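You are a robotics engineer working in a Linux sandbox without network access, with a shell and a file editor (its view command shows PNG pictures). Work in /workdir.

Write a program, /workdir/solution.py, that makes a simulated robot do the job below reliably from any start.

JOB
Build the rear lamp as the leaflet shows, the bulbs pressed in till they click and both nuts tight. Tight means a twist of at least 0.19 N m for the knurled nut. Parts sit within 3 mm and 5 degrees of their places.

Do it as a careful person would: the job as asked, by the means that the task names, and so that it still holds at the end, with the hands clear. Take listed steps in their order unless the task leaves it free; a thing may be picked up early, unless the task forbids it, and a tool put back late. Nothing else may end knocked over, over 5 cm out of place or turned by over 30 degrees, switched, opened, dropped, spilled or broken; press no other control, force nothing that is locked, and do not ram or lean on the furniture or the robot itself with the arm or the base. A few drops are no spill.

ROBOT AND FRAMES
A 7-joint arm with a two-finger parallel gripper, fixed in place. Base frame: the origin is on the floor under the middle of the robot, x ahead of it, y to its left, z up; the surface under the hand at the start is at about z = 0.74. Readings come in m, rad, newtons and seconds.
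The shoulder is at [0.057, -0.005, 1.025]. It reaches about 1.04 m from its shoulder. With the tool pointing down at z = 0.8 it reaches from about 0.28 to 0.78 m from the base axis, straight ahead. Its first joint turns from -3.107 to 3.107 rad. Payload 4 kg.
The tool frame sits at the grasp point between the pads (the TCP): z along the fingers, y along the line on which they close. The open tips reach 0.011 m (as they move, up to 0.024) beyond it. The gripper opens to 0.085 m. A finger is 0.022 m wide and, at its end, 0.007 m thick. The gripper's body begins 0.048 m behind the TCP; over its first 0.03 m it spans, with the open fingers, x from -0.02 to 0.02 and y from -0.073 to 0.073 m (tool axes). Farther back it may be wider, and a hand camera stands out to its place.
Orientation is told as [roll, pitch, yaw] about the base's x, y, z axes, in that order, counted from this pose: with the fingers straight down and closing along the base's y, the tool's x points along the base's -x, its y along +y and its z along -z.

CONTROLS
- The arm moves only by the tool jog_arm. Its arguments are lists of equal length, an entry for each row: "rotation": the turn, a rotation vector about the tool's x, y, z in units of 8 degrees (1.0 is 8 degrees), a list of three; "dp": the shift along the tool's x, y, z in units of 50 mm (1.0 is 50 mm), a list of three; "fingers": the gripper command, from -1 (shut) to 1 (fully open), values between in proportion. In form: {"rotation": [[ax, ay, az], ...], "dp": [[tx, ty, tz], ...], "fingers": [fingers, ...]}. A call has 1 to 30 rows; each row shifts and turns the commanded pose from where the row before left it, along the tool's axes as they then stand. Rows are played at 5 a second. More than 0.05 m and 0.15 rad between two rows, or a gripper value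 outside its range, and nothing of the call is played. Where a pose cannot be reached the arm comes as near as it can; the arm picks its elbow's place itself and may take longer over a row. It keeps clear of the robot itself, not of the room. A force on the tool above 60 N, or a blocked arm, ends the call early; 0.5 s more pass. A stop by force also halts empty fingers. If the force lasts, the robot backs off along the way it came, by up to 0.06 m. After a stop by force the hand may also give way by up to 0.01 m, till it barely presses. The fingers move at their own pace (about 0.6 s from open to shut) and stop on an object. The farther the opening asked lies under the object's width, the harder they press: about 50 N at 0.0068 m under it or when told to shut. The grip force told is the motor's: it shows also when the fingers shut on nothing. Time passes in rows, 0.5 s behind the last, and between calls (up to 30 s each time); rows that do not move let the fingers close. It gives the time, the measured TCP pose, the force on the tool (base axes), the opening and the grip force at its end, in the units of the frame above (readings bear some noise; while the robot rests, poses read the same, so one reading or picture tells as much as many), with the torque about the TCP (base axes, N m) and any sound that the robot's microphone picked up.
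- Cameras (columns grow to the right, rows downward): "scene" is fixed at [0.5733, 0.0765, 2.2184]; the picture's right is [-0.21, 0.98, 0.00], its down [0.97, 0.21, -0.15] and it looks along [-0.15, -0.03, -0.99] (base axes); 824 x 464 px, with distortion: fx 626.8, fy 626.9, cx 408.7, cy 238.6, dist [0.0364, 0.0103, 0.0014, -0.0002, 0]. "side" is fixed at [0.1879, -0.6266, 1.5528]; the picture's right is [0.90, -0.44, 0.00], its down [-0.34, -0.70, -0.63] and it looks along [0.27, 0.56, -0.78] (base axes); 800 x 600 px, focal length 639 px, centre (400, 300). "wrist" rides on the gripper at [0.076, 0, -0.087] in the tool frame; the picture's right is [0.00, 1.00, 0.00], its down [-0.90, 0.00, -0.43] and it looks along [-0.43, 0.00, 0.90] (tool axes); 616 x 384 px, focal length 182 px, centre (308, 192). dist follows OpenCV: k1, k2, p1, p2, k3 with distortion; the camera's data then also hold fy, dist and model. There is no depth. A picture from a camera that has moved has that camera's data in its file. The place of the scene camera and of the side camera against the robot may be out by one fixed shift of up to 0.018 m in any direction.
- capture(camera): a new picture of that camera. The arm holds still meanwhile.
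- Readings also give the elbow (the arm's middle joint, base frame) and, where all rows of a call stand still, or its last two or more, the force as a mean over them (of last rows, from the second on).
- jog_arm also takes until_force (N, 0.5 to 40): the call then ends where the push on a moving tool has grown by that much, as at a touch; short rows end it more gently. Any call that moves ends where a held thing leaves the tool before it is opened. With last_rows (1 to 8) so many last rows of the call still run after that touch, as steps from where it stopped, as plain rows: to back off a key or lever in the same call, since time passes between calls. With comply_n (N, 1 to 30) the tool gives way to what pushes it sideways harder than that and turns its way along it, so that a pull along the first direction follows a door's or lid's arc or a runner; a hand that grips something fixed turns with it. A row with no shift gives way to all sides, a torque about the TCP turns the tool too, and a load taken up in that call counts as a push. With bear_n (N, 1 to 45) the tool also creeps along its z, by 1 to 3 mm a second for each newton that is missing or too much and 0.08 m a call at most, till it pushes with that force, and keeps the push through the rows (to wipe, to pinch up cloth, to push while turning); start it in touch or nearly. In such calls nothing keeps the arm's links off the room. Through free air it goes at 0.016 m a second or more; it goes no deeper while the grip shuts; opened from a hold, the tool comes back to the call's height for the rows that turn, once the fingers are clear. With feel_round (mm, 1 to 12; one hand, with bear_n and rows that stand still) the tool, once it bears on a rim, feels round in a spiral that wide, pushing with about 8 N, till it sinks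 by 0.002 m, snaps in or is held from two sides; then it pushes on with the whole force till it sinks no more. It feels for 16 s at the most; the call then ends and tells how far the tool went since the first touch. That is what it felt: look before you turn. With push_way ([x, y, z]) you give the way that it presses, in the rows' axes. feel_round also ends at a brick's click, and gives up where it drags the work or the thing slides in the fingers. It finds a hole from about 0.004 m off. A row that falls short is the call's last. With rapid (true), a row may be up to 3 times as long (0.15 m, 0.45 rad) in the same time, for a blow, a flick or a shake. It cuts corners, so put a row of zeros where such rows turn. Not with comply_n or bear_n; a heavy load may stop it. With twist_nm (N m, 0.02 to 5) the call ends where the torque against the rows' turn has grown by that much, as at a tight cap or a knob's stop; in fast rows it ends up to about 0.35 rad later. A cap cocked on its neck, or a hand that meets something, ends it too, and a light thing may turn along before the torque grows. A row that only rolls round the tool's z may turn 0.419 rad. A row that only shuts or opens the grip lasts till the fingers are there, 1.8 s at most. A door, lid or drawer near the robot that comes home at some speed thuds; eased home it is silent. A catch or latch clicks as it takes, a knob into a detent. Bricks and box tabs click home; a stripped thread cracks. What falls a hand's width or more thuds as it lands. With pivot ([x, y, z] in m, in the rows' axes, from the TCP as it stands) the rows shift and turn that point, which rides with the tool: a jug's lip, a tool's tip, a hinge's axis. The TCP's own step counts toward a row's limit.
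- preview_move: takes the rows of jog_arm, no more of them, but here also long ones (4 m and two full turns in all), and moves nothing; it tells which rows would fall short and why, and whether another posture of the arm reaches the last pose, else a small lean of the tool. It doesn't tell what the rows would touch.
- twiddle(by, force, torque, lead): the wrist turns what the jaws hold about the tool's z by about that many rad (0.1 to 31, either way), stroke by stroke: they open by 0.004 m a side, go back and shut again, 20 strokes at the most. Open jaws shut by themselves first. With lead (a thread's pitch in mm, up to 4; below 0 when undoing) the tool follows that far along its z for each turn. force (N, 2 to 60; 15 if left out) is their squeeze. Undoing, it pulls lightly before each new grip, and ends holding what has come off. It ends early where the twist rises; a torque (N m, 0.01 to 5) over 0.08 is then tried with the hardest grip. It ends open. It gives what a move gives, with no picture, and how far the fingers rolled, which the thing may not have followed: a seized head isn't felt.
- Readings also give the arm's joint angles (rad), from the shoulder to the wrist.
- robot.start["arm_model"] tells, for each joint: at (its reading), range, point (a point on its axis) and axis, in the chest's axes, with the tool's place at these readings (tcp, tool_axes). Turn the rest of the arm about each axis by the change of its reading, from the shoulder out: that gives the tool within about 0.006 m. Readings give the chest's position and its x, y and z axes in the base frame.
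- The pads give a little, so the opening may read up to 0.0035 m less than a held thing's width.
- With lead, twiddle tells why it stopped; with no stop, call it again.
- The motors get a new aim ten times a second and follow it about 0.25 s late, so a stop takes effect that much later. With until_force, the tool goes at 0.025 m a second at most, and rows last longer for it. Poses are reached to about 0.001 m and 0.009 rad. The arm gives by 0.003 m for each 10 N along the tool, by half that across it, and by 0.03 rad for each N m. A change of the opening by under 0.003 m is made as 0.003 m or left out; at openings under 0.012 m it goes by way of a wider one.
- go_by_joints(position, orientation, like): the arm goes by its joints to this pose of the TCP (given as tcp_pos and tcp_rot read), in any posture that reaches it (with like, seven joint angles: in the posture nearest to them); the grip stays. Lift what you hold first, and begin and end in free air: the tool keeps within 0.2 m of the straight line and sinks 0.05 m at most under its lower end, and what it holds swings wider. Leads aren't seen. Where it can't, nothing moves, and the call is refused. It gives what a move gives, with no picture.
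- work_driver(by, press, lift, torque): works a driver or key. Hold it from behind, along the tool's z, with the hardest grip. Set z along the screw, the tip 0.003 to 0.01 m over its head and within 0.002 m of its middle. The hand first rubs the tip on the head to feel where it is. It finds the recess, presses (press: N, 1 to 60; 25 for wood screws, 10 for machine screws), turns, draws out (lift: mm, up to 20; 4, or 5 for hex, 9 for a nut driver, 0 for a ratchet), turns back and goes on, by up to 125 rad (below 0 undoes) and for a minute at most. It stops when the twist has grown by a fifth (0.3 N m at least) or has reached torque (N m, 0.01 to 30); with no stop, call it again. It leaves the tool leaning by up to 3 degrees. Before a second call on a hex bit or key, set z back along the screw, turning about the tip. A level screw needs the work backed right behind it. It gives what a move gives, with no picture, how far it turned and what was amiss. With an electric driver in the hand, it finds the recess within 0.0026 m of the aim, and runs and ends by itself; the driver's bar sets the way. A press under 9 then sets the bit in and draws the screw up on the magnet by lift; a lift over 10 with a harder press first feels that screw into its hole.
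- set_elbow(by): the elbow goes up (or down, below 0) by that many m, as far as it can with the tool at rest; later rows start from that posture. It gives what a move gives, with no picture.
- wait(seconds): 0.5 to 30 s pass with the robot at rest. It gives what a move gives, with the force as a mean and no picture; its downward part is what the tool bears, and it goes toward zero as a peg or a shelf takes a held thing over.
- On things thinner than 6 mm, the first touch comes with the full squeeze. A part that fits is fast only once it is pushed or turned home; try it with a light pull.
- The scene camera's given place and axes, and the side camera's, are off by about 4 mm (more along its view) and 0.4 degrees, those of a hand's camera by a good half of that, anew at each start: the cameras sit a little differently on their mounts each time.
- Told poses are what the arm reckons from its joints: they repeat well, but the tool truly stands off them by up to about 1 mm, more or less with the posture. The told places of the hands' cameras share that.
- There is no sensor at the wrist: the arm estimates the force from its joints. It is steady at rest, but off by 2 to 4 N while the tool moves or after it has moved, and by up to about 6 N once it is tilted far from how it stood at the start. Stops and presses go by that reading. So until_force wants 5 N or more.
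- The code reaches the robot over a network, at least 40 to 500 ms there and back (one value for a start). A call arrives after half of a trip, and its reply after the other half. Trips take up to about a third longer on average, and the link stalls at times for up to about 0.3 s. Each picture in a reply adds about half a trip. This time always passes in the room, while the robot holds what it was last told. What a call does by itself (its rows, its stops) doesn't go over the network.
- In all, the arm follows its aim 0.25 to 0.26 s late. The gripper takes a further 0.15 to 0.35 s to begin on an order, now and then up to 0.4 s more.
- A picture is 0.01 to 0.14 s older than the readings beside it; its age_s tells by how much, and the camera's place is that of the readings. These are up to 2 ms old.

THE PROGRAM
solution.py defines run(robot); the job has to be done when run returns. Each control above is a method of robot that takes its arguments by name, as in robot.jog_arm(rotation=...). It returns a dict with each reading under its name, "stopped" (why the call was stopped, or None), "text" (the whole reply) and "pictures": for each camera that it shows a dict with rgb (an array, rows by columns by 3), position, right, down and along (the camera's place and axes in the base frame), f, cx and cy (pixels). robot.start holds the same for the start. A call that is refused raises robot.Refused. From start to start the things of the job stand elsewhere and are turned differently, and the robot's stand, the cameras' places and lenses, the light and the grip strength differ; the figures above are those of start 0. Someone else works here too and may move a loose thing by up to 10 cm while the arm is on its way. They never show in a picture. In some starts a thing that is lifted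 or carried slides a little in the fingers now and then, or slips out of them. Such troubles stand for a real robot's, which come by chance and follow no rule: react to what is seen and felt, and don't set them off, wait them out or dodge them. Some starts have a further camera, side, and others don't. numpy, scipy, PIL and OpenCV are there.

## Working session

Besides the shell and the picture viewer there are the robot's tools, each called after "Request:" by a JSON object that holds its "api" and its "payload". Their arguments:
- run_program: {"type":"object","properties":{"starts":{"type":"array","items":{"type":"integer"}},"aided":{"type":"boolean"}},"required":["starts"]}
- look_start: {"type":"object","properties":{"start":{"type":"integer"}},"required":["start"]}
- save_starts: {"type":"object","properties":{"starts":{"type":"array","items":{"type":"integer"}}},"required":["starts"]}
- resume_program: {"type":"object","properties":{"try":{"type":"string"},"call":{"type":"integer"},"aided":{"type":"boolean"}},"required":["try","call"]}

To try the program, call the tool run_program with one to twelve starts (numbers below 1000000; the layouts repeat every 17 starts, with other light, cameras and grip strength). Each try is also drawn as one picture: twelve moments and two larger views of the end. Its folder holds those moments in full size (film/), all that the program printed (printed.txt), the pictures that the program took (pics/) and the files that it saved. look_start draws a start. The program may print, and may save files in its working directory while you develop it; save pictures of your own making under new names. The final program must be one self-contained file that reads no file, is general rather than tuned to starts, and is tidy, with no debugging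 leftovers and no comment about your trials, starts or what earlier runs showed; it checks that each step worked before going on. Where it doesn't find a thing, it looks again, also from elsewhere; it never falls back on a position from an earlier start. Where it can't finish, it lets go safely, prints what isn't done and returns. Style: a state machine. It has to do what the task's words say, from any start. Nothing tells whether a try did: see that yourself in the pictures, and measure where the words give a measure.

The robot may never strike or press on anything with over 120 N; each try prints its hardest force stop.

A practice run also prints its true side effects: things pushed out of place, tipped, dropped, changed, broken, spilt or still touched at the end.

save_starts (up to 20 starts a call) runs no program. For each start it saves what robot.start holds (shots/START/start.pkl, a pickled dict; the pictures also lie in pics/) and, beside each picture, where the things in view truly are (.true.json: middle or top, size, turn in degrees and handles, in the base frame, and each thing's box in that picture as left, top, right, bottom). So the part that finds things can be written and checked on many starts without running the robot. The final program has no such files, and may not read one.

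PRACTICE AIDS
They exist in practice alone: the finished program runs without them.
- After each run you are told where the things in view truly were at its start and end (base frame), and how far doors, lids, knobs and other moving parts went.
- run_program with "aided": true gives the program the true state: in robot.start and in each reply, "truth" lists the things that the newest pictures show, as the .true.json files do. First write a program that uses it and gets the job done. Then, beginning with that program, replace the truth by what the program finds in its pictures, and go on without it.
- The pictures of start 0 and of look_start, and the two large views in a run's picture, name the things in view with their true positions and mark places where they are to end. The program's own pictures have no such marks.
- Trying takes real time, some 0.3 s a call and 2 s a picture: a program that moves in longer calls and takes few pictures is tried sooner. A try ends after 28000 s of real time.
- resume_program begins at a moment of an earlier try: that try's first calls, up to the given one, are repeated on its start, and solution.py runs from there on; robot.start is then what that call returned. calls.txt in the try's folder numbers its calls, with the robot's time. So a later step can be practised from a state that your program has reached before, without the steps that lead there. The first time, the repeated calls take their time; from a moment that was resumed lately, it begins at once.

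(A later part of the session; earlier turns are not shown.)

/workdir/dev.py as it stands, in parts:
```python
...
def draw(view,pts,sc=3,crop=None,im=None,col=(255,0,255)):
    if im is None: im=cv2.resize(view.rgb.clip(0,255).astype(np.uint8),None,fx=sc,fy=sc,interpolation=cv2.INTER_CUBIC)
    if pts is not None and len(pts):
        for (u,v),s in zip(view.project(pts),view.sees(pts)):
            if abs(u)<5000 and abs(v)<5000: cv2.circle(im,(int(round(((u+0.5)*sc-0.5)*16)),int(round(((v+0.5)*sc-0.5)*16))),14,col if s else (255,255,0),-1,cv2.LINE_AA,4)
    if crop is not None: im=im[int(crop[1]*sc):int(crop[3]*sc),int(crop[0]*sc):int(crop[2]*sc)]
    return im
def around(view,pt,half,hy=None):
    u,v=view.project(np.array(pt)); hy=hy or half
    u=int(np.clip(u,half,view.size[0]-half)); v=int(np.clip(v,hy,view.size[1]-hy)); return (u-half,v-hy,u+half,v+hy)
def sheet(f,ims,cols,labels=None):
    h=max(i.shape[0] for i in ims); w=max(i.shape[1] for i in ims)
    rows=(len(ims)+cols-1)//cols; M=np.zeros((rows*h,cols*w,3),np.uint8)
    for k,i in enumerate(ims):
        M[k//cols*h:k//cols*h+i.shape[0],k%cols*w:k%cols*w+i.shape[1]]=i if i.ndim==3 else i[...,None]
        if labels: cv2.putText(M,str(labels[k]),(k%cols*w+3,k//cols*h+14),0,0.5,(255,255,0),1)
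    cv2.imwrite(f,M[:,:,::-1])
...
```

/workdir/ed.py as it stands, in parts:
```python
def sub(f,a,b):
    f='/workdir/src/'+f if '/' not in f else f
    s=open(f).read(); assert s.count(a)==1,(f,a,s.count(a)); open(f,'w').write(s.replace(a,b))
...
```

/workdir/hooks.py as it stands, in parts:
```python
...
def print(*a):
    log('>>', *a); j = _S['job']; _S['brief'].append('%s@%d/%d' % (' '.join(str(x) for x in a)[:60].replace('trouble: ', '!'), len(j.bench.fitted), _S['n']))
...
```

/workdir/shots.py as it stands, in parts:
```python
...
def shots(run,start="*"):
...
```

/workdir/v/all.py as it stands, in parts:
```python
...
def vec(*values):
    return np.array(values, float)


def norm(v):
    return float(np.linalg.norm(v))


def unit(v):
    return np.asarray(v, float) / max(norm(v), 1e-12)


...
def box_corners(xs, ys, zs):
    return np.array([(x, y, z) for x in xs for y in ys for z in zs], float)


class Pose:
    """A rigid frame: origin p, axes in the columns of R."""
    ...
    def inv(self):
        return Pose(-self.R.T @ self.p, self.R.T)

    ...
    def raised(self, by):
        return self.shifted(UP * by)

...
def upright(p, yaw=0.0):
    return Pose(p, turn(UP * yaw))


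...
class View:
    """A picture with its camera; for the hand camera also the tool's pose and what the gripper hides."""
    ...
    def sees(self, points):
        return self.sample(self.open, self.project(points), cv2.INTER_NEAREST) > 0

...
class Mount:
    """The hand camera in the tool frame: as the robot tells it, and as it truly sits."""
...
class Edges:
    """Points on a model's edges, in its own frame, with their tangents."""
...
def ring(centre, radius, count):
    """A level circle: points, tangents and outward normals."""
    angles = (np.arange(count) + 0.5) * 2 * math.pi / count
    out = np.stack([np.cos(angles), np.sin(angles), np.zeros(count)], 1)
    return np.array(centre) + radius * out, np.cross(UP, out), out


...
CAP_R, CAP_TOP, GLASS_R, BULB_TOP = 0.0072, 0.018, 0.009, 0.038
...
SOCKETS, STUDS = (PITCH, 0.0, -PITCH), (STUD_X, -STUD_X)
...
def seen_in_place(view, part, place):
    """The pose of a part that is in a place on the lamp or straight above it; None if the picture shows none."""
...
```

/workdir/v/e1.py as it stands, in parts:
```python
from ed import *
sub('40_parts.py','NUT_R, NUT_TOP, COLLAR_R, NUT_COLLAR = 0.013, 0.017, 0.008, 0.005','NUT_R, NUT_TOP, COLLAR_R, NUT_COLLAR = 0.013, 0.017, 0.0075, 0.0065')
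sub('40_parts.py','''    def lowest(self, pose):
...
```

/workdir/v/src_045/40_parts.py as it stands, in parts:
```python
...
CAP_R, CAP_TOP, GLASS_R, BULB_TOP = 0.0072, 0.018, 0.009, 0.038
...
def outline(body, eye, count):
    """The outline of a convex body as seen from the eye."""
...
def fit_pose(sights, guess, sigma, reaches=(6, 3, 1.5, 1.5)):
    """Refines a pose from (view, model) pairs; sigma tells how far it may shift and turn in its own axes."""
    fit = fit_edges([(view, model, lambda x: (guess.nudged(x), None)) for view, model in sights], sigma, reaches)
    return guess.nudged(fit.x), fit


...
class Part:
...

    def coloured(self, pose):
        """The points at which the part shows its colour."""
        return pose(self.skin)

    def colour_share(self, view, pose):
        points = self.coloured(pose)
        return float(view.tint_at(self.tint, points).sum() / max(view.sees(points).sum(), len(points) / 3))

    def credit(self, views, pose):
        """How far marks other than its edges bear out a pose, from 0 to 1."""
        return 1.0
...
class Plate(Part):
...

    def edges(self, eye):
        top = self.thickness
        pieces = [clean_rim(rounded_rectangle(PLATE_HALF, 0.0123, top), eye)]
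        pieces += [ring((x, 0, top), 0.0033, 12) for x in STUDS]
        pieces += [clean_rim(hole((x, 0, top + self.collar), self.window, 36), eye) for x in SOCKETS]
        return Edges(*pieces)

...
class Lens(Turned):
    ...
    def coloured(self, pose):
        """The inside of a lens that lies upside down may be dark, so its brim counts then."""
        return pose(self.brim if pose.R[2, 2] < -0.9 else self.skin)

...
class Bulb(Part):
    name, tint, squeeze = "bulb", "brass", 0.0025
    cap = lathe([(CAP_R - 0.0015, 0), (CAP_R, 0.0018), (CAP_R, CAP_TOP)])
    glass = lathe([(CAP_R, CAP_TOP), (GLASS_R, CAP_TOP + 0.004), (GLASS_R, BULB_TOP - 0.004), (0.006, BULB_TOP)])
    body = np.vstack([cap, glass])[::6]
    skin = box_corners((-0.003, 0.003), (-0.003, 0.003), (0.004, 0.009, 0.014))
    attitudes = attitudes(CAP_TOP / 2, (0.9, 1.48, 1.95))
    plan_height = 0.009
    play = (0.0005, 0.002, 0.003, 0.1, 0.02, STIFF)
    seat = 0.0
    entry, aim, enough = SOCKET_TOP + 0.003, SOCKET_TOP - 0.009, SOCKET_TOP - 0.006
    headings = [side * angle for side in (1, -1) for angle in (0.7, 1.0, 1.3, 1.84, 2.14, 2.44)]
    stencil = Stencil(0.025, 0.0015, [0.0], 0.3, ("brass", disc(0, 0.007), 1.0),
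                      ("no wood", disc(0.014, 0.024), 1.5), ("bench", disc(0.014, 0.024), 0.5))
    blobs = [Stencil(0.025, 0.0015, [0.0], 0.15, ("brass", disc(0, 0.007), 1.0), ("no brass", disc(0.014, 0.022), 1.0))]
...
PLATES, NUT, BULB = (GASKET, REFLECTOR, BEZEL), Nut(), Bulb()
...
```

```bash
cd /workdir && cat shots.py ed.py && cat src/35_stencil.py && grep -n "fallen near\|found bulb" runs/048_start305/log.txt | sed -n '1,200p' | grep -v "> None" | cut -c1-170 | head -30
```

```text
import sys
from dev import *
def shots(run,start="*"):
    out=[]
    for s in pickle.load(open(glob.glob(f'/workdir/runs/{int(run):03d}_start{start}/shots.pkl')[0],'rb')):
        m=Mount()
        if isinstance(s,tuple):
            m.true=Pose(s[3],s[4]); v=View(s[1],s[2],m); v.tag=s[0]
        else:
            m.true=Pose(*s['mount']); p=dict(s['pic']); p['rgb']=cv2.imdecode(p['rgb'],1); s['pic']=p
            v=View(p,s['width'],m) if s['cam']=='wrist' else View(p); v.tag=s['tag']; v.s=s
            for k in('lamp','leaflet','held','pose'): setattr(v,k,s[k] and Pose(*s[k]))
            v.step=s['step']; v.truth=s['truth']; v.part=STEPS[min(v.step,10)][0]
        out.append(v)
    return out
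def model(v,part,P): return P(part.edges(P.inv()(v.camera.p)).points)
class FakeRobot:
    class Refused(Exception): pass
def fake_job(start,v):
    R=FakeRobot(); R.start=pickle.load(open(f'/workdir/shots/{start}/start.pkl','rb')); j=Job(R)
    j.bench.lamp=v.lamp; j.bench.leaflet=v.leaflet; j.bench.fitted=STEPS[:v.step]; j.view=v; return j
if __name__=='__main__':
    V=shots(*sys.argv[1].split("."))
    if len(sys.argv)>2:
        idx=eval(sys.argv[2]); crop=eval(sys.argv[3]); sc=float(sys.argv[4]); cols=int(sys.argv[5])
        sheet('v/a.png',[draw(V[i],None,sc,crop) for i in idx],cols,[f'{i} {V[i].tag}' for i in idx])
    else: print([(i,v.tag) for i,v in enumerate(V)])
def sub(f,a,b):
    f='/workdir/src/'+f if '/' not in f else f
    s=open(f).read(); assert s.count(a)==1,(f,a,s.count(a)); open(f,'w').write(s.replace(a,b))
def cut(f,a,b,new):
    f='/workdir/src/'+f if '/' not in f else f
    s=open(f).read(); i=s.index(a); j=s.index(b,i+1) if b else len(s); open(f,'w').write(s[:i]+new+s[j:])
# ---------------------------------------------------------------- finding things by colour and shape

TABLE = 0.74
BENCH_RGB = vec(110, 140, 156)


def ramp(x, start, end):
    return np.clip((x - start) / (end - start), 0, 1)


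def bench_colour(view):
    """The colour of the bench top in this picture: the bluest of the common ones."""
    spots = np.array([heading(a) * r + UP * TABLE for a in np.arange(-1.2, 1.7, 0.02) for r in np.arange(0.25, 0.95, 0.01)])
    colours = view.sample(view.rgb, view.project(spots[view.sees(spots)]))
    colours = colours[colours.sum(1) > 150]
    if len(colours) < 50:
        return BENCH_RGB
    blue = (colours[:, 2] - colours[:, 0]) / (colours.sum(1) + 30)
    middle = np.sort(blue)[int(0.88 * len(blue))]
    for _ in range(4):
        middle = blue[abs(blue - middle) < 0.025].mean()
    return np.median(colours[abs(blue - middle) < 0.025], 0)


def tint_of(name, colours):
    """How much each colour looks like that kind of surface, from 0 to 1."""
    if name.startswith("no "):
        return 1 - tint_of(name[3:], colours)
    r, g, b = np.moveaxis(colours, -1, 0)
    total = r + g + b + 30
    warm, leafy, light = (r - b) / total, (2 * g - r - b) / total, (r + g + b) / float(BENCH_RGB.sum())
    plain = [(abs(leafy - 0.02), 0.13, 0.07)]
    grey = plain + [(warm, -0.08, -0.045), (warm, 0.13, 0.07)]
    ramps = {"bench": plain + [(warm, -0.045, -0.075)],
             "grey": grey,
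             "dark": grey + [(light, 1.15, 0.75)],
             "pale": grey + [(light, 0.75, 1.15)],
             "white": grey + [(light, 1.0, 1.4)],
             "green": [(leafy, 0.1, 0.17), (warm, 0.06, 0.0)],
             "amber": [(warm, 0.24, 0.34), (leafy, -0.3, -0.15), (light, 0.45, 0.7)],
             "red": [(leafy, -0.15, -0.3)],
             "wood": [(warm, 0.04, 0.12), (leafy, -0.25, -0.12)],
             "brass": [(warm, 0.0, 0.14), (leafy, 0.02, 0.08)]}
    return math.prod(ramp(*limits) for limits in ramps[name])


class Stencil:
    """How a thing looks from above. Each layer is (tint, region(x, y), weight); the score is their product."""

    def __init__(self, half, cell, yaws, least, *layers):
        self.half, self.cell, self.yaws, self.least, self.layers = half, cell, yaws, least, layers

    def grid(self, radius):
        ticks = np.arange(-math.ceil(radius / self.cell), math.ceil(radius / self.cell) + 1) * self.cell
        return np.meshgrid(ticks, ticks, indexing="ij")

    def scores(self, view, points, yaws):
        """How well the picture shows the thing at each point of a grid, for each of its turns."""
        pixels = view.project(points)
        seen = view.sample(view.open, pixels, cv2.INTER_NEAREST).astype(np.float32)
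        plans = [view.sample(tint_of(tint, view.soft), pixels) * seen for tint, _, _ in self.layers]
        u, v = self.grid(self.half)
        scores = np.ones((len(yaws), *seen.shape), np.float32)
        for score, yaw in zip(scores, yaws):
            along, across = u * math.cos(yaw) + v * math.sin(yaw), v * math.cos(yaw) - u * math.sin(yaw)
            for plan, (_, region, weight) in zip(plans, self.layers):
                mask = region(along, across).astype(np.float32)
                tint, share = (cv2.filter2D(image, -1, mask / mask.sum()) for image in (plan, seen))
                score *= np.clip(tint / np.maximum(0.7 * share + 0.3, 0.6), 0, 1) ** weight
        return scores

    def find(self, views, centre, radius, yaws=None, leniency=1.0):
        """The places within radius of centre and at its height where the views show the thing, as (score, pose), best first."""
        x, y = self.grid(radius + self.half)
        yaws = self.yaws if yaws is None else yaws
        each = [self.scores(view, np.stack([x, y, 0 * x], -1) + centre, yaws) for view in views]
        scores = 0.65 * np.min(each, axis=0) + 0.35 * np.max(each, axis=0)
        best = scores.max(0) * (np.hypot(x, y) < radius)
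        found = []
        while len(found) < 4 and best.max() > leniency * self.least:
            i, j = np.unravel_index(best.argmax(), best.shape)
            found.append((float(best[i, j]), upright(centre + vec(x[i, j], y[i, j], 0), yaws[scores[:, i, j].argmax()])))
            best[np.hypot(x - x[i, j], y - y[i, j]) < min(self.half, 0.05)] = 0
        return found


def disc(inner, outer, places=(0.0,)):
    return lambda x, y: sum((inner <= np.hypot(x - at, y)) & (np.hypot(x - at, y) < outer) for at in places) > 0


def strip(half_x, y_from, y_to):
    return lambda x, y: (abs(x) < half_x) & (y_from <= abs(y)) & (abs(y) < y_to)


def without(region, gap):
    return lambda x, y: region(x, y) & ~gap(x, y)


HALF_TURN, FULL_TURN = np.radians(np.arange(0, 180, 5)), np.radians(np.arange(0, 360, 30))


80:    found bulb [0.7361 0.2406 0.7485] tilt 1.48 [([0.488, 0.185, 0.749], 85), ([0.767, 0.062, 0.749], 85), ([0.738, 0.241, 0.749], 85)] cpu 1.1
89:    found bulb [0.6787 0.1162 0.7487] tilt 1.48 [([0.488, 0.185, 0.749], 85), ([0.767, 0.062, 0.749], 85), ([0.68, 0.116, 0.749], 85)] cpu 0.5
98:    found bulb [0.7218 0.0595 0.7483] tilt 1.49 [([0.488, 0.185, 0.749], 85), ([0.767, 0.062, 0.749], 85), ([0.722, 0.059, 0.749], 85)] cpu 0.6
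126:    found bulb [0.4864 0.1856 0.7487] tilt 1.49 [([0.488, 0.185, 0.749], 85), ([0.767, 0.062, 0.749], 85), ([0.444, 0.461, 0.791], 0)] cpu 1.0
135:    found bulb [0.5087 0.2262 0.7487] tilt 1.49 [([0.511, 0.226, 0.749], 85), ([0.767, 0.062, 0.749], 85), ([0.444, 0.461, 0.791], 0)] cpu 0.5
163:    found bulb [0.7644 0.0618 0.7486] tilt 1.49 [([0.488, 0.417, 0.791], 0), ([0.767, 0.062, 0.749], 85), ([0.444, 0.461, 0.791], 0)] cpu 1.2
172:    found bulb [0.7616 0.0585 0.7485] tilt 1.49 [([0.488, 0.417, 0.791], 0), ([0.763, 0.058, 0.749], 85), ([0.444, 0.461, 0.791], 0)] cpu 0.4
216:      fallen near [0.4159 0.4883 0.7716] -> [0.2719 0.4903 0.7671] [-0.8249  0.492  -0.2782] [([0.488, 0.417, 0.791], 0), ([0.532, 0.374, 0.793], 0), ([0.444, 0.461, 
217:      fallen near [0.5577 0.3471 0.7716] -> [0.532  0.3756 0.8051] [-0.5959  0.8024 -0.0342] [([0.488, 0.417, 0.791], 0), ([0.532, 0.374, 0.793], 0), ([0.444, 0.461, 
218:    found bulb [0.532  0.3756 0.8051] tilt 1.60 [([0.488, 0.417, 0.791], 0), ([0.532, 0.374, 0.793], 0), ([0.444, 0.461, 0.791], 0)] cpu 51.4
226:      fallen near [0.5432 0.3605 0.8058] -> [0.5318 0.3768 0.808 ] [-0.5551  0.8278  0.0818] [([0.488, 0.417, 0.791], 0), ([0.532, 0.374, 0.793], 0), ([0.444, 0.461, 
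227:    found bulb [0.5318 0.3768 0.808 ] tilt 1.49 [([0.488, 0.417, 0.791], 0), ([0.532, 0.374, 0.793], 0), ([0.444, 0.461, 0.791], 0)] cpu 2.9
235:      fallen near [0.5422 0.3612 0.8065] -> [0.5437 0.3774 0.8016] [ 0.2823  0.8632 -0.4186] [([0.488, 0.417, 0.791], 0), ([0.532, 0.374, 0.793], 0), ([0.444, 0.461, 
236:    found bulb [0.5437 0.3774 0.8016] tilt 2.00 [([0.488, 0.417, 0.791], 0), ([0.532, 0.374, 0.793], 0), ([0.444, 0.461, 0.791], 0)] cpu 2.8
244:      fallen near [0.5384 0.3611 0.8095] -> [0.5313 0.3769 0.8081] [-0.5671  0.8139  0.1263] [([0.488, 0.417, 0.791], 0), ([0.532, 0.374, 0.793], 0), ([0.444, 0.461, 
245:    found bulb [0.5313 0.3769 0.8081] tilt 1.44 [([0.488, 0.417, 0.791], 0), ([0.532, 0.374, 0.793], 0), ([0.444, 0.461, 0.791], 0)] cpu 2.6
270:      fallen near [0.4159 0.4883 0.7716] -> [0.2745 0.4924 0.7716] [-0.362   0.7947  0.4873] [([0.488, 0.417, 0.791], 0), ([0.532, 0.374, 0.793], 0), ([0.444, 0.461, 
293:      fallen near [0.4159 0.4883 0.7716] -> [0.2732 0.4918 0.7701] [-0.7857  0.6094 -0.1062] [([0.488, 0.417, 0.791], 0), ([0.532, 0.374, 0.793], 0), ([0.444, 0.461, 
294:    found bulb [0.2732 0.4918 0.7701] tilt 1.68 [([0.488, 0.417, 0.791], 0), ([0.532, 0.374, 0.793], 0), ([0.444, 0.461, 0.791], 0)] cpu 50.5
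318:      fallen near [0.4159 0.4883 0.7716] -> [0.2716 0.4903 0.7661] [-0.7991  0.5021 -0.3306] [([0.488, 0.417, 0.791], 0), ([0.532, 0.374, 0.793], 0), ([0.444, 0.461, 
319:    found bulb [0.2716 0.4903 0.7661] tilt 1.91 [([0.488, 0.417, 0.791], 0), ([0.532, 0.374, 0.793], 0), ([0.444, 0.461, 0.791], 0)] cpu 45.0
343:      fallen near [0.4159 0.4883 0.7716] -> [0.2718 0.4922 0.7686] [-0.7555  0.6455 -0.1123] [([0.488, 0.417, 0.791], 0), ([0.532, 0.374, 0.793], 0), ([0.444, 0.461, 
344:      fallen near [0.5577 0.3471 0.7716] -> [0.5324 0.376  0.8053] [-0.5568  0.8264 -0.0836] [([0.488, 0.417, 0.791], 0), ([0.532, 0.374, 0.793], 0), ([0.444, 0.461, 
345:    found bulb [0.5324 0.376  0.8053] tilt 1.65 [([0.488, 0.417, 0.791], 0), ([0.532, 0.374, 0.793], 0), ([0.444, 0.461, 0.791], 0)] cpu 44.9
370:      fallen near [0.4159 0.4883 0.7716] -> [0.2739 0.4928 0.7721] [-0.707   0.7035  0.0726] [([0.488, 0.417, 0.791], 0), ([0.532, 0.374, 0.793], 0), ([0.444, 0.461, 
371:    found bulb [0.2739 0.4928 0.7721] tilt 1.50 [([0.488, 0.417, 0.791], 0), ([0.532, 0.374, 0.793], 0), ([0.444, 0.461, 0.791], 0)] cpu 46.7
394:      fallen near [0.2742 0.6294 0.7716] -> [0.2126 0.5359 0.7522] [ 0.5431 -0.8052 -0.2379] [([0.488, 0.417, 0.791], 0), ([0.532, 0.374, 0.793], 0), ([0.444, 0.461, 
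395:    found bulb [0.2126 0.5359 0.7522] tilt 1.81 [([0.488, 0.417, 0.791], 0), ([0.532, 0.374, 0.793], 0), ([0.444, 0.461, 0.791], 0)] cpu 45.4
420:      fallen near [0.4159 0.4883 0.7716] -> [0.2721 0.4919 0.7689] [-0.787   0.6041 -0.1248] [([0.488, 0.417, 0.791], 0), ([0.532, 0.374, 0.793], 0), ([0.444, 0.461, 
421:    found bulb [0.2721 0.4919 0.7689] tilt 1.70 [([0.488, 0.417, 0.791], 0), ([0.532, 0.374, 0.793], 0), ([0.444, 0.461, 0.791], 0)] cpu 50.0
```

```bash
cd /workdir && cat src/30_view.py
```

```text
# ---------------------------------------------------------------- pictures and edge fitting

CAMERA_AT = vec(0.0757, 0.0, -0.0856)


def hand_hulls(width):
    """Convex pieces of the gripper in the tool frame, as the hand camera sees them."""
    tip, y = tip_reach(width), width / 2
    pad = box_corners((-0.011, 0.011), (y, y + 0.0075), (tip, tip - 0.038))
    back = np.vstack([box_corners((-0.008, 0.008), (y + 0.004, y + 0.011), (tip - 0.01,)),
                      box_corners((-0.0135, 0.0135), (y + 0.001, y + 0.021), (tip - 0.036, tip - 0.052))])
    links = np.vstack([box_corners((-0.0195, 0.0195), (y + 0.001, y + 0.016), (tip - 0.04,)),
                       box_corners((-0.0195, 0.0195), (y + 0.016, y + 0.033), (tip - 0.047,)),
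                       box_corners((-0.0195, 0.0195), (0.004, 0.075), (-0.085,))])
    body = box_corners((-0.03, 0.03), (-0.03, 0.03), (-0.05, -0.085))
    return [body] + [piece * (1, side, 1) for piece in (pad, back, links) for side in (1, -1)]


class View:
    """A picture with its camera; for the hand camera also the tool's pose and what the gripper hides."""

    def __init__(self, picture, width=None, mount=None):
        self.rgb = np.asarray(picture["rgb"], np.float32)
        self.size = vec(self.rgb.shape[1], self.rgb.shape[0])
        self.focal = vec(picture["f"], picture.get("fy", picture["f"]))
        self.centre = vec(picture["cx"], picture["cy"]) - 0.5
        self.distortion = picture.get("dist")
        axes = np.array([picture["right"], picture["down"], picture["along"]]).T
        self.told = Pose(picture["position"], Rotation.from_matrix(axes).as_matrix())
        self.camera = self.told
        self.width = width
        self.open = np.ones(self.rgb.shape[:2], np.uint8)
        if mount is not None:
            self.tool = self.told @ mount.told.inv()
            self.camera = self.tool @ mount.true
            for hull in hand_hulls(width):
                self.hide(self.tool(hull))

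    def soft(self):
        """The picture, smoothed and with its colour cast taken out."""
        return cv2.GaussianBlur(self.rgb, (0, 0), 0.6) * self.gains

    def vivid(self):
        """The picture with a further channel that sets warm colours off against all others, lit or not."""
        r, _, b = cv2.split(self.rgb * self.gains)
        return np.dstack([0.5 * self.rgb, 110 * np.tanh((r - b - 15) / 35)])

    def gains(self):
        return (BENCH_RGB / bench_colour(self)).astype(np.float32)

    def project(self, points, camera=None):
        camera = camera or self.camera
        local = (np.asarray(points, float) - camera.p) @ camera.R
        xy = local[..., :2] / np.maximum(local[..., 2:], 1e-3)
        if self.distortion is not None:
            k1, k2, p1, p2, k3 = self.distortion
            x, y = xy[..., 0], xy[..., 1]
            r2 = np.minimum(x * x + y * y, 4.0)
            gain = 1 + r2 * (k1 + r2 * (k2 + r2 * k3))
            xy = np.stack([x * gain + 2 * p1 * x * y + p2 * (r2 + 2 * x * x),
                           y * gain + p1 * (r2 + 2 * y * y) + 2 * p2 * x * y], -1)
        return xy * self.focal + self.centre

    def hide(self, points, grow=2):
        """Leaves the outline of a convex body out of all later measurements."""
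        hull = cv2.convexHull(np.clip(self.project(points), -4000, 4000).round().astype(np.int32))
        cv2.fillConvexPoly(self.open, hull, 0)
        cv2.polylines(self.open, [hull], True, 0, 2 * grow - 1)

    def masked(self, hulls, afresh=False):
        """A twin of this view with further bodies left out."""
        twin = copy.copy(self)
        twin.open = np.ones_like(self.open) if afresh else self.open.copy()
        for hull in hulls:
            twin.hide(hull)
        return twin

    def sample(self, image, pixels, how=cv2.INTER_LINEAR):
        pixels = np.clip(pixels, -100, 10000).astype(np.float32)
        grid = pixels.reshape(len(pixels), -1, 2)
        values = cv2.remap(image, grid[..., 0], grid[..., 1], how, borderMode=cv2.BORDER_CONSTANT)
        return values.reshape(pixels.shape[:-1] + image.shape[2:])

    def sees(self, points):
        return self.sample(self.open, self.project(points), cv2.INTER_NEAREST) > 0

    def tint_at(self, name, points):
        """How much the picture looks like that kind of surface at each point; 0 where it is hidden."""
        return tint_of(name, self.sample(self.soft, self.project(points))) * self.sees(points)

    def find_edges(self, points, tangents, reach, vivid):
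        """Looks across each model edge for a change of colour: its pixel, its normal and its strength."""
        at = self.project(points)
        along = self.project(points + 1e-4 * tangents) - at
        along /= np.maximum(np.linalg.norm(along, axis=1, keepdims=True), 1e-9)
        normal = np.stack([-along[:, 1], along[:, 0]], 1)
        offsets = np.arange(-reach - 1, reach + 1.01, 0.25)
        across = at[:, None] + offsets[None, :, None] * normal[:, None]
        image = self.vivid if vivid else self.rgb
        profile = sum(self.sample(image, across + side * along[:, None], cv2.INTER_CUBIC) for side in (-0.7, 0, 0.7))
        slope = np.linalg.norm(profile[:, 4:] - profile[:, :-4], axis=2) / 3
        offsets = offsets[2:-2]
        peak = (slope[:, 1:-1] >= slope[:, :-2]) & (slope[:, 1:-1] >= slope[:, 2:])
        merit = np.sqrt(slope[:, 1:-1]) * np.exp(-0.5 * (offsets[1:-1] / (0.9 * reach)) ** 2) * peak
        best, rows = merit.argmax(1) + 1, np.arange(len(at))
        left, top, right = (slope[rows, best + k] for k in (-1, 0, 1))
        offset = offsets[best] + 0.125 * (left - right) / np.minimum(left - 2 * top + right, -1e-6)
        seen = self.sample(self.open, across[:, ::4], cv2.INTER_NEAREST).min(1) > 0
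        return at + np.clip(offset, -reach, reach)[:, None] * normal, normal, top * (merit.max(1) > 0), seen


class Mount:
    """The hand camera in the tool frame: as the robot tells it, and as it truly sits."""

    def __init__(self):
        lean = math.asin(0.4305)
        along = vec(-math.sin(lean), 0, math.cos(lean))
        self.told = Pose(CAMERA_AT, np.array([[0, 1, 0], np.cross(along, [0, 1, 0]), along]).T)
        self.true = self.told


class Edges:
    """Points on a model's edges, in its own frame, with their tangents."""

    def __init__(self, *pieces, vivid=False):
        self.vivid = vivid
        self.points = np.vstack([piece[0] for piece in pieces])
        self.tangents = np.vstack([piece[1] for piece in pieces])


def ring(centre, radius, count):
    """A level circle: points, tangents and outward normals."""
    angles = (np.arange(count) + 0.5) * 2 * math.pi / count
    out = np.stack([np.cos(angles), np.sin(angles), np.zeros(count)], 1)
    return np.array(centre) + radius * out, np.cross(UP, out), out


def only(piece, keep):
    return tuple(part[keep] for part in piece)


def facing(piece, eye):
    """Which points of a rim have their wall turned towards the eye."""
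    return np.einsum("ij,ij->i", eye - piece[0], piece[2]) > 0


def flanks(centre, radius, low, high, eye, count):
    """The two outlines of an upright cylinder."""
    towards = flat(eye - np.array(centre))
    angle = math.acos(min(1.0, radius / max(norm(towards), 1e-6)))
    points = [flat(centre) + radius * heading(bearing(towards) + side * angle) + UP * z
              for side in (1, -1) for z in np.linspace(low, high, count)]
    return np.array(points), np.repeat([UP, -UP], count, axis=0)


class Fit:
    """The result of matching a model to pictures."""

    def __init__(self, x, count, seen):
        self.x, self.count, self.share, self.merit = x, count, count / max(seen, 1), 2 * count - seen


def fit_edges(items, sigma, reaches=(6, 3, 1.5, 1.5), least=10.0):
    """Finds the parameters x, with the prior spreads sigma, that lay model edges on picture edges.

    Each item is (view, model, place): model(eye) gives the edges seen from a point, and place(x) gives
    the model's pose and the camera's (None for the view's own).
    """
    sigma = np.array(sigma, float)
    x = np.zeros(len(sigma))
    for reach in reaches:
        matches, seen_count = [], 0
        for view, model, place in items:
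            pose, camera = place(x)
            back = view.camera @ (camera or view.camera).inv() @ pose
            edges = model(back.inv()(view.camera.p))
            pixels, normals, strength, seen = view.find_edges(back(edges.points), edges.tangents @ back.R.T, reach, edges.vivid)
            good = seen & (strength > least)
            seen_count += int(seen.sum())
            matches.append((view, place, edges.points[good], pixels[good], normals[good]))

        def misses(u):
            parts = []
            for view, place, points, pixels, normals in matches:
                pose, camera = place(u * sigma)
                parts.append(np.einsum("ij,ij->i", view.project(pose(points), camera) - pixels, normals))
            return np.concatenate(parts)

        u, scale = x / sigma, max(0.35, reach / 4)
        for _ in range(4):
            miss = misses(u)
            slopes = np.stack([(misses(u + 1e-3 * e) - miss) * 1e3 for e in np.eye(len(u))], 1)
            for _ in range(3):
                weight = 1 / (1 + (miss / scale) ** 2) / (3 * scale) ** 2
                information = slopes.T @ (slopes * weight[:, None]) + np.eye(len(u))
                step = -np.linalg.solve(information, slopes.T @ (weight * miss) + u)
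                u, miss = u + step, miss + slopes @ step
        x = u * sigma
    return Fit(x, int((np.abs(misses(u)) < 0.7).sum()), seen_count)
```

```bash
cd /workdir && grep -v "^      fit" runs/028_start60/log.txt | awk '/^\[/{f=index($0,"step 4 ")>0} f' | cut -c1-170 | sed -n '/bring/,$p' | head -40; grep -c "did not click" runs/0[234]*/log.txt | grep -v ":0"; grep -c "does not stand" runs/0[234]*/log.txt | grep -v ":0"; grep -h "heard='" runs/0[234]*/log.txt | sed "s/.*heard=//" | sort | uniq -c | sort -rn | head
```

```text
[bring] step 4 call 257 shot 66 t=395 p=[ 0.398 -0.25   0.797] q=[-1.1  1.  -0.2  1.5 -0.4  1.3  2.5]
      held [ 0.1  0.  28.7] now None None  TRUE [15.3  0.2 -8.8] 1
      #262 jog_arm t=404 p=[0.5021, -0.0973, 0.8364] F=[-2.1, -1.4, 1.6] T=[0.13, -0.01, 0.09] w=0.0179/17 stop='touch' heard=None 
      held [ 0.1  0.  28.7] now None None  TRUE [15.5  0.  -8.7] 1
    lined up [-62.    0.   17.7 -85.3  18.9  17.9]
[insert] step 4 call 268 shot 68 t=409 p=[ 0.502 -0.098  0.831] q=[0.2 0.9 0.3 1.4 0.3 1.3 0.7]
      height 17.7 (enough 8.0)
      height 6.9 (enough 8.0)
      height 6.9 (enough 8.0)
[press] step 4 call 272 shot 68 t=416 p=[ 0.502 -0.098  0.871] q=[0.2 0.9 0.3 1.4 0.3 1.4 0.7]
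      #275 jog_arm t=423 p=[0.4903, -0.1119, 0.8473] F=[-0.2, -0.5, 1.9] T=[0.16, -0.02, 0.1] w=0.0000/40 stop='touch' heard=None 
>> trouble: the bulb did not click
[recover] step 4 call 294 shot 68 t=442 p=[ 0.497 -0.103  0.884] q=[-0.   0.5  0.3  1.8 -0.2  0.9  0.2]
[press] step 4 call 295 shot 68 t=444 p=[ 0.497 -0.103  0.934] q=[ 0.   0.4  0.4  1.7 -0.2  1.   0.2]
>> trouble: there is no bulb in the socket
[recover] step 4 call 298 shot 68 t=449 p=[ 0.49  -0.112  0.83 ] q=[-0.1  0.6  0.3  1.8 -0.3  0.7  0.2]
[find] step 4 call 299 shot 68 t=450 p=[ 0.49  -0.113  0.881] q=[-0.   0.5  0.3  1.8 -0.2  0.9  0.2]
      fallen near [ 0.4901 -0.1127  0.772 ] -> None None [([0.49, 0.012, 0.791], 0), ([0.49, -0.05, 0.791], 0), ([0.683, -0.224, 0.749], 85)] cpu 2.1
    found bulb [ 0.682  -0.2248  0.7488] tilt 1.48 [([0.49, 0.012, 0.791], 0), ([0.49, -0.05, 0.791], 0), ([0.683, -0.224, 0.749], 85)] cpu 3.2
[plan] step 4 call 314 shot 74 t=466 p=[ 0.589 -0.293  0.864] q=[-0.3  0.9  0.4  1.1 -0.3  1.2  0.3]
    grasp 2 cost 0.00 risk 0.00 ease 1.00 pitch 0.00 w 0.018/0.032 rest [ 0.6674 -0.3094  0.747 ] plates 0 cpu 0.3
[take] step 4 call 316 shot 76 t=466 p=[ 0.589 -0.293  0.864] q=[-0.3  0.9  0.4  1.1 -0.3  1.2  0.3]
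[lay_down] step 4 call 327 shot 78 t=484 p=[ 0.688 -0.223  0.796] q=[-0.1  1.2  0.8  0.9 -0.7  1.3 -2.1]
      #329 jog_arm t=489 p=[0.6708, -0.2863, 0.7665] F=[-0.8, 0.1, 0.4] T=[0.1, 0.04, 0.15] w=0.0179/18 stop='touch' heard=None 
[find] step 4 call 331 shot 78 t=492 p=[ 0.67  -0.286  0.825] q=[-0.2  1.1  0.6  0.8 -0.6  1.3 -1. ]
    found bulb [ 0.6697 -0.2927  0.7486] tilt 1.49 [([0.49, 0.012, 0.791], 0), ([0.49, -0.05, 0.791], 0), ([0.67, -0.291, 0.749], 85)] cpu 0.3
[plan] step 4 call 338 shot 80 t=500 p=[ 0.576 -0.363  0.863] q=[-0.4  0.9  0.4  1.  -0.3  1.2  0.3]
    grasp 0 cost 0.00 risk 0.00 ease 1.00 pitch 0.79 w 0.018/0.038 rest None plates 0 cpu 0.1
[take] step 4 call 338 shot 80 t=500 p=[ 0.576 -0.363  0.863] q=[-0.4  0.9  0.4  1.  -0.3  1.2  0.3]
[bring] step 4 call 351 shot 82 t=518 p=[ 0.672 -0.27   0.798] q=[ 0.3  1.4  1.1  1.  -0.3  1.1 -1.4]
      held [ 1.1  0.  27.8] now [0.4 0.  0.4] 0.5  TRUE [-0.4 -0.3  0.8] 0
      held [ 1.1  0.  27.8] now [ 0.6 -0.   0.4] 0.5  TRUE [ 0.5 -0.3  0.3] 0
    lined up [-61.7  -0.5  16.8 -84.9  18.6  16.8]
[insert] step 4 call 362 shot 84 t=533 p=[ 0.501 -0.1    0.83 ] q=[0.3 0.9 0.4 1.4 0.2 1.3 0.8]
      height 16.8 (enough 8.0)
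      height 5.5 (enough 8.0)
      height 5.5 (enough 8.0)
[press] step 4 call 366 shot 84 t=539 p=[ 0.501 -0.099  0.879] q=[0.3 0.9 0.4 1.4 0.2 1.4 0.8]
      #368 jog_arm t=547 p=[0.4898, -0.1128, 0.8358] F=[0.7, 0.4, -0.3] T=[0.17, 0.07, 0.1] w=0.0000/40 stop='touch' heard=None 
      #376 jog_arm t=555 p=[0.4905, -0.1122, 0.8344] F=[-0.8, 1.2, 27.0] T=[0.11, -0.02, 0.15] w=0.0000/40 stop='' heard='snap' 
runs/028_start60/log.txt:1
runs/048_start305/log.txt:2
    288 'snap' 
     11 'thud' 
      4 'thud, thud' 
      1 'thud, thud, thud' 
```

```bash
cd /workdir && cat > t72.py <<'EOF'
from shots import *
out=[]
for d in sorted(glob.glob('runs/046_start*'))+sorted(glob.glob('runs/037_start*'))+sorted(glob.glob('runs/036_start*'))+['runs/048_start305']:
    run,start=d[5:8],d.split('start')[1]
    S=pickle.load(open(d+'/shots.pkl','rb')); n={}
    for s in S:
        if s['cam']!='wrist' or not 2<=s['step']<=7 or not s['tag'].startswith(('find','check')): continue
        lamp=Pose(*s['lamp'])
        for k,x in enumerate(SOCKETS):
            eye=lamp.inv()(s['pic']['position'])-vec(x,0,CAP_TOP)
            has=s['step']>2+k
            if s['step']>=5+k or (s['step']==2+k and run!='048'): 
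                if s['step']!=2+k: continue
            if 0.14<norm(eye)<0.24 and unit(eye)[2]>0.78 and n.get(has,0)<8:
                if run=='048' and k==2 and s['step']==4: has=s['call']>374
                n[has]=n.get(has,0)+1; out.append((run+'.'+start,s,k,has))
pickle.dump(out,open('v/upright.pkl','wb')); print(len(out),sum(o[3] for o in out),len({o[0] for o in out if o[3]}))
EOF
python t72.py; cat > t73.py <<'EOF'
from dev import *
def load():
    R=[]
    for name,s,k,has in pickle.load(open('v/upright.pkl','rb')):
        m=Mount(); m.true=Pose(*s['mount']); p=dict(s['pic']); p['rgb']=cv2.imdecode(p['rgb'],1); v=View(p,s['width'],m); lamp=Pose(*s['lamp'])
        if v.sees(lamp(ring((SOCKETS[k],0,CAP_TOP),0.012,8)[0])).all(): R.append((name,v,lamp,k,has))
    return R
if __name__=='__main__':
    R=load(); print(len(R),sum(r[4] for r in R))
    P=[r for r in R if r[4]][::3][:40]+[r for r in R if not r[4]][::4][:16]
    sheet('v/a.png',[draw(v,None,3.5,around(v,lamp((SOCKETS[k],0,CAP_TOP)),26)) for n,v,lamp,k,h in P],8,[p[0] for p in P])
EOF
python t73.py
```

```text
261 174 36
120 104
```

View /workdir/v/a.png

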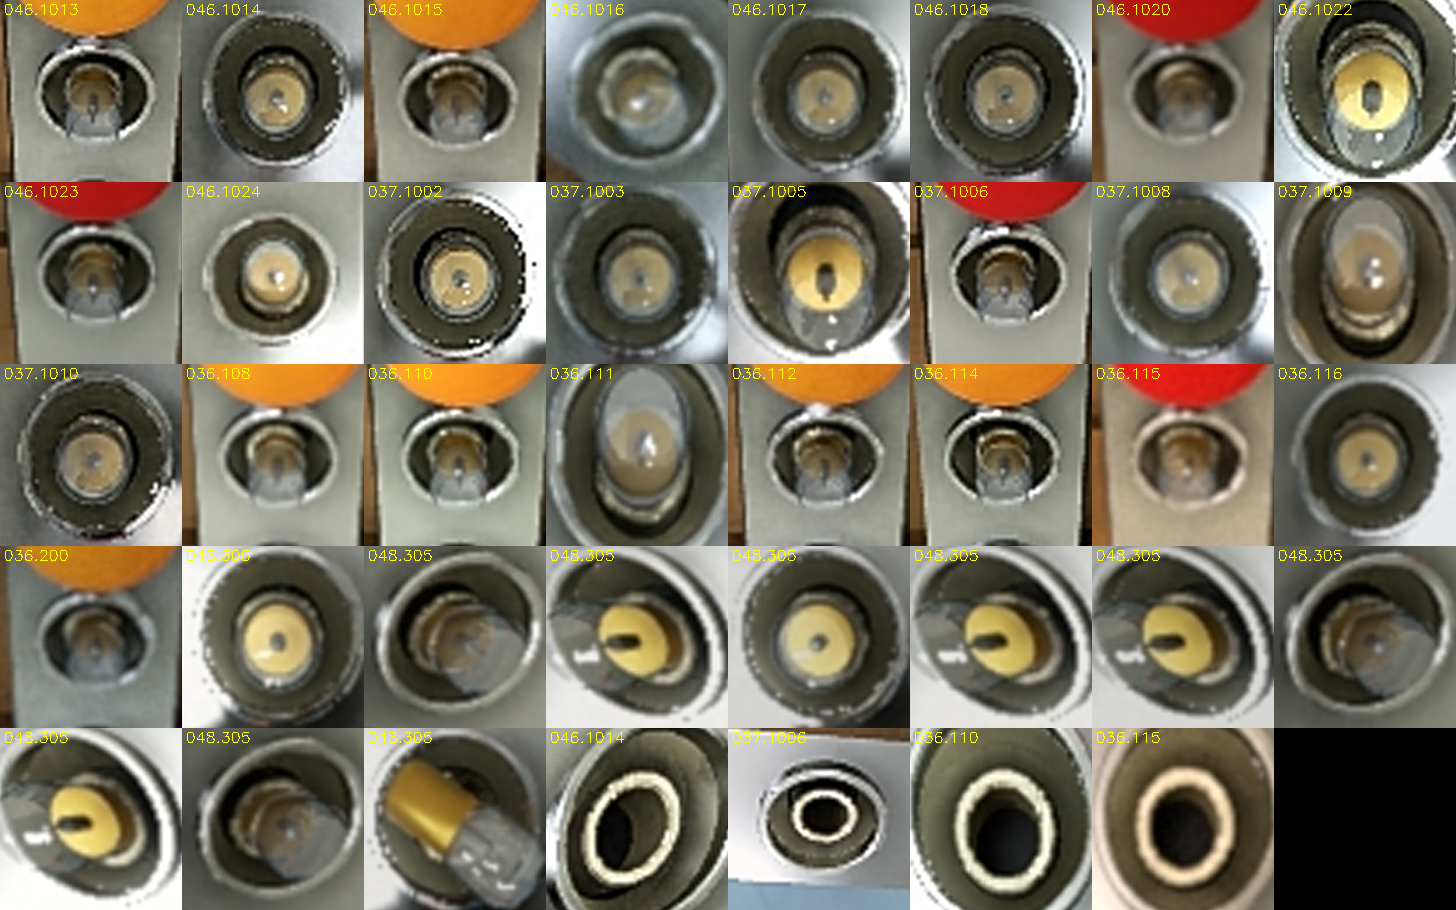

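```bash
cd /workdir && python - <<'EOF'
from ed import *
sub('40_parts.py','''    def edges(self, eye):
        cap, glass = outline(self.cap, eye, 56), outline(self.glass, eye, 24)
        neck = ring((0, 0, CAP_TOP), CAP_R, 24)
''','''    def coloured(self, pose):
        """Of a bulb that stands upright, only the top of the cap shows, through the glass."""
        return pose(self.crown if pose.R[2, 2] > 0.98 else self.skin)

    def edges(self, eye):
        if unit(eye)[2] > 0.9:
            return Edges(ring((0, 0, CAP_TOP), CAP_R, 32), vivid=True)
        cap, glass = outline(self.cap, eye, 56), outline(self.glass, eye, 24)
        neck = ring((0, 0, CAP_TOP), CAP_R, 24)
''')
sub('40_parts.py','''    skin = box_corners((-0.003, 0.003), (-0.003, 0.003), (0.004, 0.009, 0.014))
''','''    skin, crown = box_corners((-0.003, 0.003), (-0.003, 0.003), (0.004, 0.009, 0.014)), ring((0, 0, CAP_TOP), 0.005, 12)[0]
''')
EOF
cat > t74.py <<'EOF'
from t73 import *
R=load(); rows=[]
for n,v,lamp,k,h in R:
    place=lamp@Pose((SOCKETS[k],0,0)); e=unit(place.inv()(v.camera.p))[2]
    fits=[fit_pose([(v,BULB.edges)],place.raised(by),(0.001,0.001,0.002,0.02,0.02,0.01),(4,3,1.5,1.5)) for by in (0,0.005,0.01)]
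    P,f=max(fits,key=lambda e:e[1].count)
    rows.append((h,round(e,2),n,bool(seen_in_place(v,BULB,place)),round(f.share,2),f.count,round(BULB.colour_share(v,P),2),(place.inv()(P.p)*1000).round(1).tolist()))
for r in sorted(rows):
    if r[1]>0.9 or r[3]: print(*r)
EOF
python t74.py
```

```text
False 0.83 037.1006 True 0.63 41 0.7 [-0.2, -0.9, -2.5]
False 0.91 037.1011 True 0.52 35 0.42 [-0.0, -0.2, 10.8]
False 0.98 036.110 False 0.5 16 0.4 [-0.7, 1.1, -0.5]
False 0.98 036.200 False 1.0 32 0.31 [-0.1, 1.3, 4.0]
False 0.98 037.1011 False 1.0 32 0.35 [-1.0, 0.8, 4.5]
False 0.98 046.1016 False 0.97 31 0.23 [0.1, 0.9, -0.3]
False 0.99 036.115 False 0.94 30 0.24 [-0.0, 0.9, 0.2]
True 0.81 036.107 True 0.58 38 0.42 [0.4, 0.6, 3.9]
True 0.81 036.108 True 0.66 43 0.41 [0.3, 0.3, 4.0]
True 0.81 036.110 True 0.67 44 0.74 [0.7, 0.3, -1.7]
True 0.81 036.113 True 0.85 56 0.55 [-0.0, -0.2, -0.1]
True 0.81 036.117 True 0.59 39 0.65 [0.4, -0.1, -0.8]
True 0.81 036.117 True 0.8 53 0.61 [0.0, 0.5, -0.1]
True 0.81 036.200 True 0.67 44 0.52 [0.1, -0.3, -0.3]
True 0.81 046.1023 True 0.66 43 0.51 [0.6, 0.1, 3.0]
True 0.82 036.112 True 0.7 46 0.61 [-0.1, 0.1, 0.0]
True 0.82 036.115 True 0.67 44 0.57 [0.3, -0.0, -0.6]
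True 0.82 037.1006 True 0.73 48 0.55 [-0.1, 0.3, 0.1]
True 0.82 037.1006 True 0.79 52 0.51 [-0.1, 0.2, 0.0]
True 0.82 037.1007 True 0.59 39 0.54 [0.3, -0.2, -0.7]
True 0.82 046.1013 True 0.67 44 0.56 [0.7, 0.2, 2.8]
True 0.82 046.1014 True 0.66 44 0.97 [-0.2, 0.0, 0.2]
True 0.82 046.1014 True 0.82 54 0.42 [0.3, -0.1, 3.9]
True 0.82 046.1015 True 0.67 44 0.58 [-0.2, -0.0, 0.4]
True 0.82 046.1015 True 0.74 49 0.53 [0.0, 0.0, 0.1]
True 0.82 046.1017 True 0.68 45 0.59 [0.1, 0.1, -0.5]
True 0.82 046.1018 True 0.6 40 0.94 [-0.1, 0.1, 0.2]
True 0.82 046.1018 True 0.65 43 0.5 [0.7, 0.1, 2.8]
True 0.82 046.1019 True 0.74 49 0.55 [0.1, 0.3, -0.2]
True 0.82 046.1023 True 0.71 46 0.46 [0.5, 0.2, 3.2]
True 0.85 048.305 True 0.58 37 0.48 [0.0, -0.4, 0.4]
True 0.85 048.305 True 0.63 42 0.97 [0.2, -0.2, 0.9]
True 0.85 048.305 True 0.67 45 0.96 [-1.0, -0.1, 2.9]
True 0.85 048.305 True 0.69 46 0.96 [-0.9, -0.2, 3.3]
True 0.85 048.305 True 0.69 46 0.97 [-0.9, -0.2, 3.5]
True 0.85 048.305 True 0.7 47 0.96 [-0.7, -0.4, 3.7]
True 0.86 048.305 True 0.72 48 0.98 [-0.9, -0.2, 3.4]
True 0.87 037.1005 True 0.63 41 0.51 [-0.1, 0.0, 0.2]
True 0.89 048.305 True 0.52 33 0.57 [0.2, 0.1, 10.6]
True 0.91 048.305 False 0.54 35 0.14 [0.1, -0.1, 9.7]
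True 0.91 048.305 False 0.58 38 0.15 [0.0, -0.3, 9.6]
True 0.91 048.305 False 0.58 38 0.16 [-0.2, -0.2, 9.9]
True 0.91 048.305 False 0.6 39 0.21 [-0.3, -0.4, 10.2]
True 0.91 048.305 False 0.6 39 0.21 [0.3, 0.1, 9.7]
True 0.91 048.305 True 0.81 26 0.47 [0.2, -0.6, 4.1]
True 0.91 048.305 True 0.84 27 0.52 [-0.6, -0.1, 1.1]
True 0.91 048.305 True 0.88 28 0.52 [0.5, -0.3, 3.8]
True 0.91 048.305 True 0.94 30 0.43 [0.3, -0.4, 3.8]
True 0.93 046.1016 False 0.5 16 0.92 [-0.2, -0.2, -0.2]
True 0.94 048.305 False 0.47 15 0.67 [-0.9, -0.1, 4.1]
True 0.95 037.1005 True 0.91 29 0.99 [-1.4, 0.4, 3.9]
True 0.95 046.1022 True 0.94 30 0.91 [-1.6, 0.3, 3.4]
True 0.96 037.1008 True 0.94 30 0.5 [0.6, 0.6, 4.2]
True 0.96 046.1016 False 0.91 29 0.37 [-0.6, 0.2, 0.5]
True 0.97 036.111 True 1.0 32 0.44 [-0.2, 0.4, 1.1]
True 0.97 036.116 True 0.97 31 0.49 [1.0, 0.0, 4.3]
True 0.97 037.1002 True 0.97 31 0.53 [-0.1, 0.2, 0.8]
True 0.97 037.1009 True 0.97 31 0.55 [0.0, 0.2, 0.5]
True 0.97 046.1024 True 0.94 30 0.55 [0.9, 0.1, 4.3]
True 0.97 048.305 True 0.66 21 0.68 [-0.7, -0.7, 9.5]
True 0.97 048.305 True 0.72 23 0.69 [-0.9, -0.6, 9.5]
True 0.97 048.305 True 0.81 26 0.72 [-1.1, -0.5, 9.3]
True 0.98 036.109 True 1.0 32 0.89 [-0.6, 0.1, 5.1]
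True 0.98 037.1004 True 1.0 32 0.88 [-1.4, 0.3, 9.0]
True 0.98 046.1014 True 0.97 31 0.55 [1.4, 0.3, 8.3]
True 0.98 046.1021 True 0.97 31 0.84 [-1.4, 0.5, 8.6]
True 0.99 037.1004 True 0.91 29 0.68 [0.3, 0.2, 0.2]
True 0.99 037.1007 True 0.97 31 0.41 [1.1, 0.3, 9.0]
True 0.99 037.1009 False 0.78 25 0.26 [-0.2, 0.1, 10.6]
True 0.99 046.1021 False 0.91 29 0.31 [-0.9, 0.1, 5.9]
True 0.99 046.1024 True 1.0 32 0.48 [0.2, -0.2, 0.3]
True 0.99 048.305 True 0.81 26 0.78 [-0.6, -0.5, 10.3]
True 0.99 048.305 True 0.81 26 0.81 [-0.4, -0.6, 10.5]
True 0.99 048.305 True 0.91 29 0.79 [-0.5, -0.6, 10.4]
True 0.99 048.305 True 0.94 30 0.74 [-0.5, -0.6, 10.4]
True 0.99 048.305 True 0.97 31 0.79 [-0.4, -0.5, 10.4]
True 0.99 048.305 True 1.0 32 0.78 [-0.7, -0.7, 10.1]
True 1.0 036.109 True 1.0 32 0.54 [0.6, 0.3, 0.3]
True 1.0 036.111 True 1.0 32 0.7 [-0.3, 0.4, 10.4]
True 1.0 036.111 True 1.0 32 0.75 [-0.3, 0.5, 10.0]
True 1.0 036.116 True 0.94 30 0.78 [-0.1, 0.1, 10.7]
True 1.0 036.116 True 0.97 31 0.9 [-0.1, 0.1, 10.8]
True 1.0 037.1001 True 1.0 32 0.65 [0.2, -0.0, 5.7]
True 1.0 037.1002 True 1.0 32 0.77 [-0.1, 0.2, 5.4]
True 1.0 037.1002 True 1.0 32 0.84 [0.6, -0.0, 10.2]
True 1.0 037.1003 True 1.0 32 0.49 [0.0, 0.3, 5.2]
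True 1.0 037.1008 True 0.97 31 0.48 [-0.3, 0.6, 9.6]
True 1.0 037.1009 True 1.0 32 0.85 [-0.2, 0.2, 10.2]
True 1.0 037.1010 True 1.0 32 0.56 [0.6, 0.1, 0.5]
True 1.0 046.1014 True 0.94 30 0.76 [-0.4, 0.5, 10.0]
True 1.0 046.1017 True 0.97 31 0.45 [-0.1, 0.4, 5.1]
True 1.0 046.1018 True 1.0 32 0.45 [0.2, 0.1, 0.2]
True 1.0 046.1019 True 1.0 32 0.63 [0.2, -0.2, 10.5]
True 1.0 046.1024 True 1.0 32 0.81 [0.1, 0.1, 5.6]
True 1.0 048.305 False 0.44 14 0.53 [-0.5, 0.4, 10.4]
True 1.0 048.305 True 0.84 27 0.87 [-0.2, -0.4, 10.8]
```

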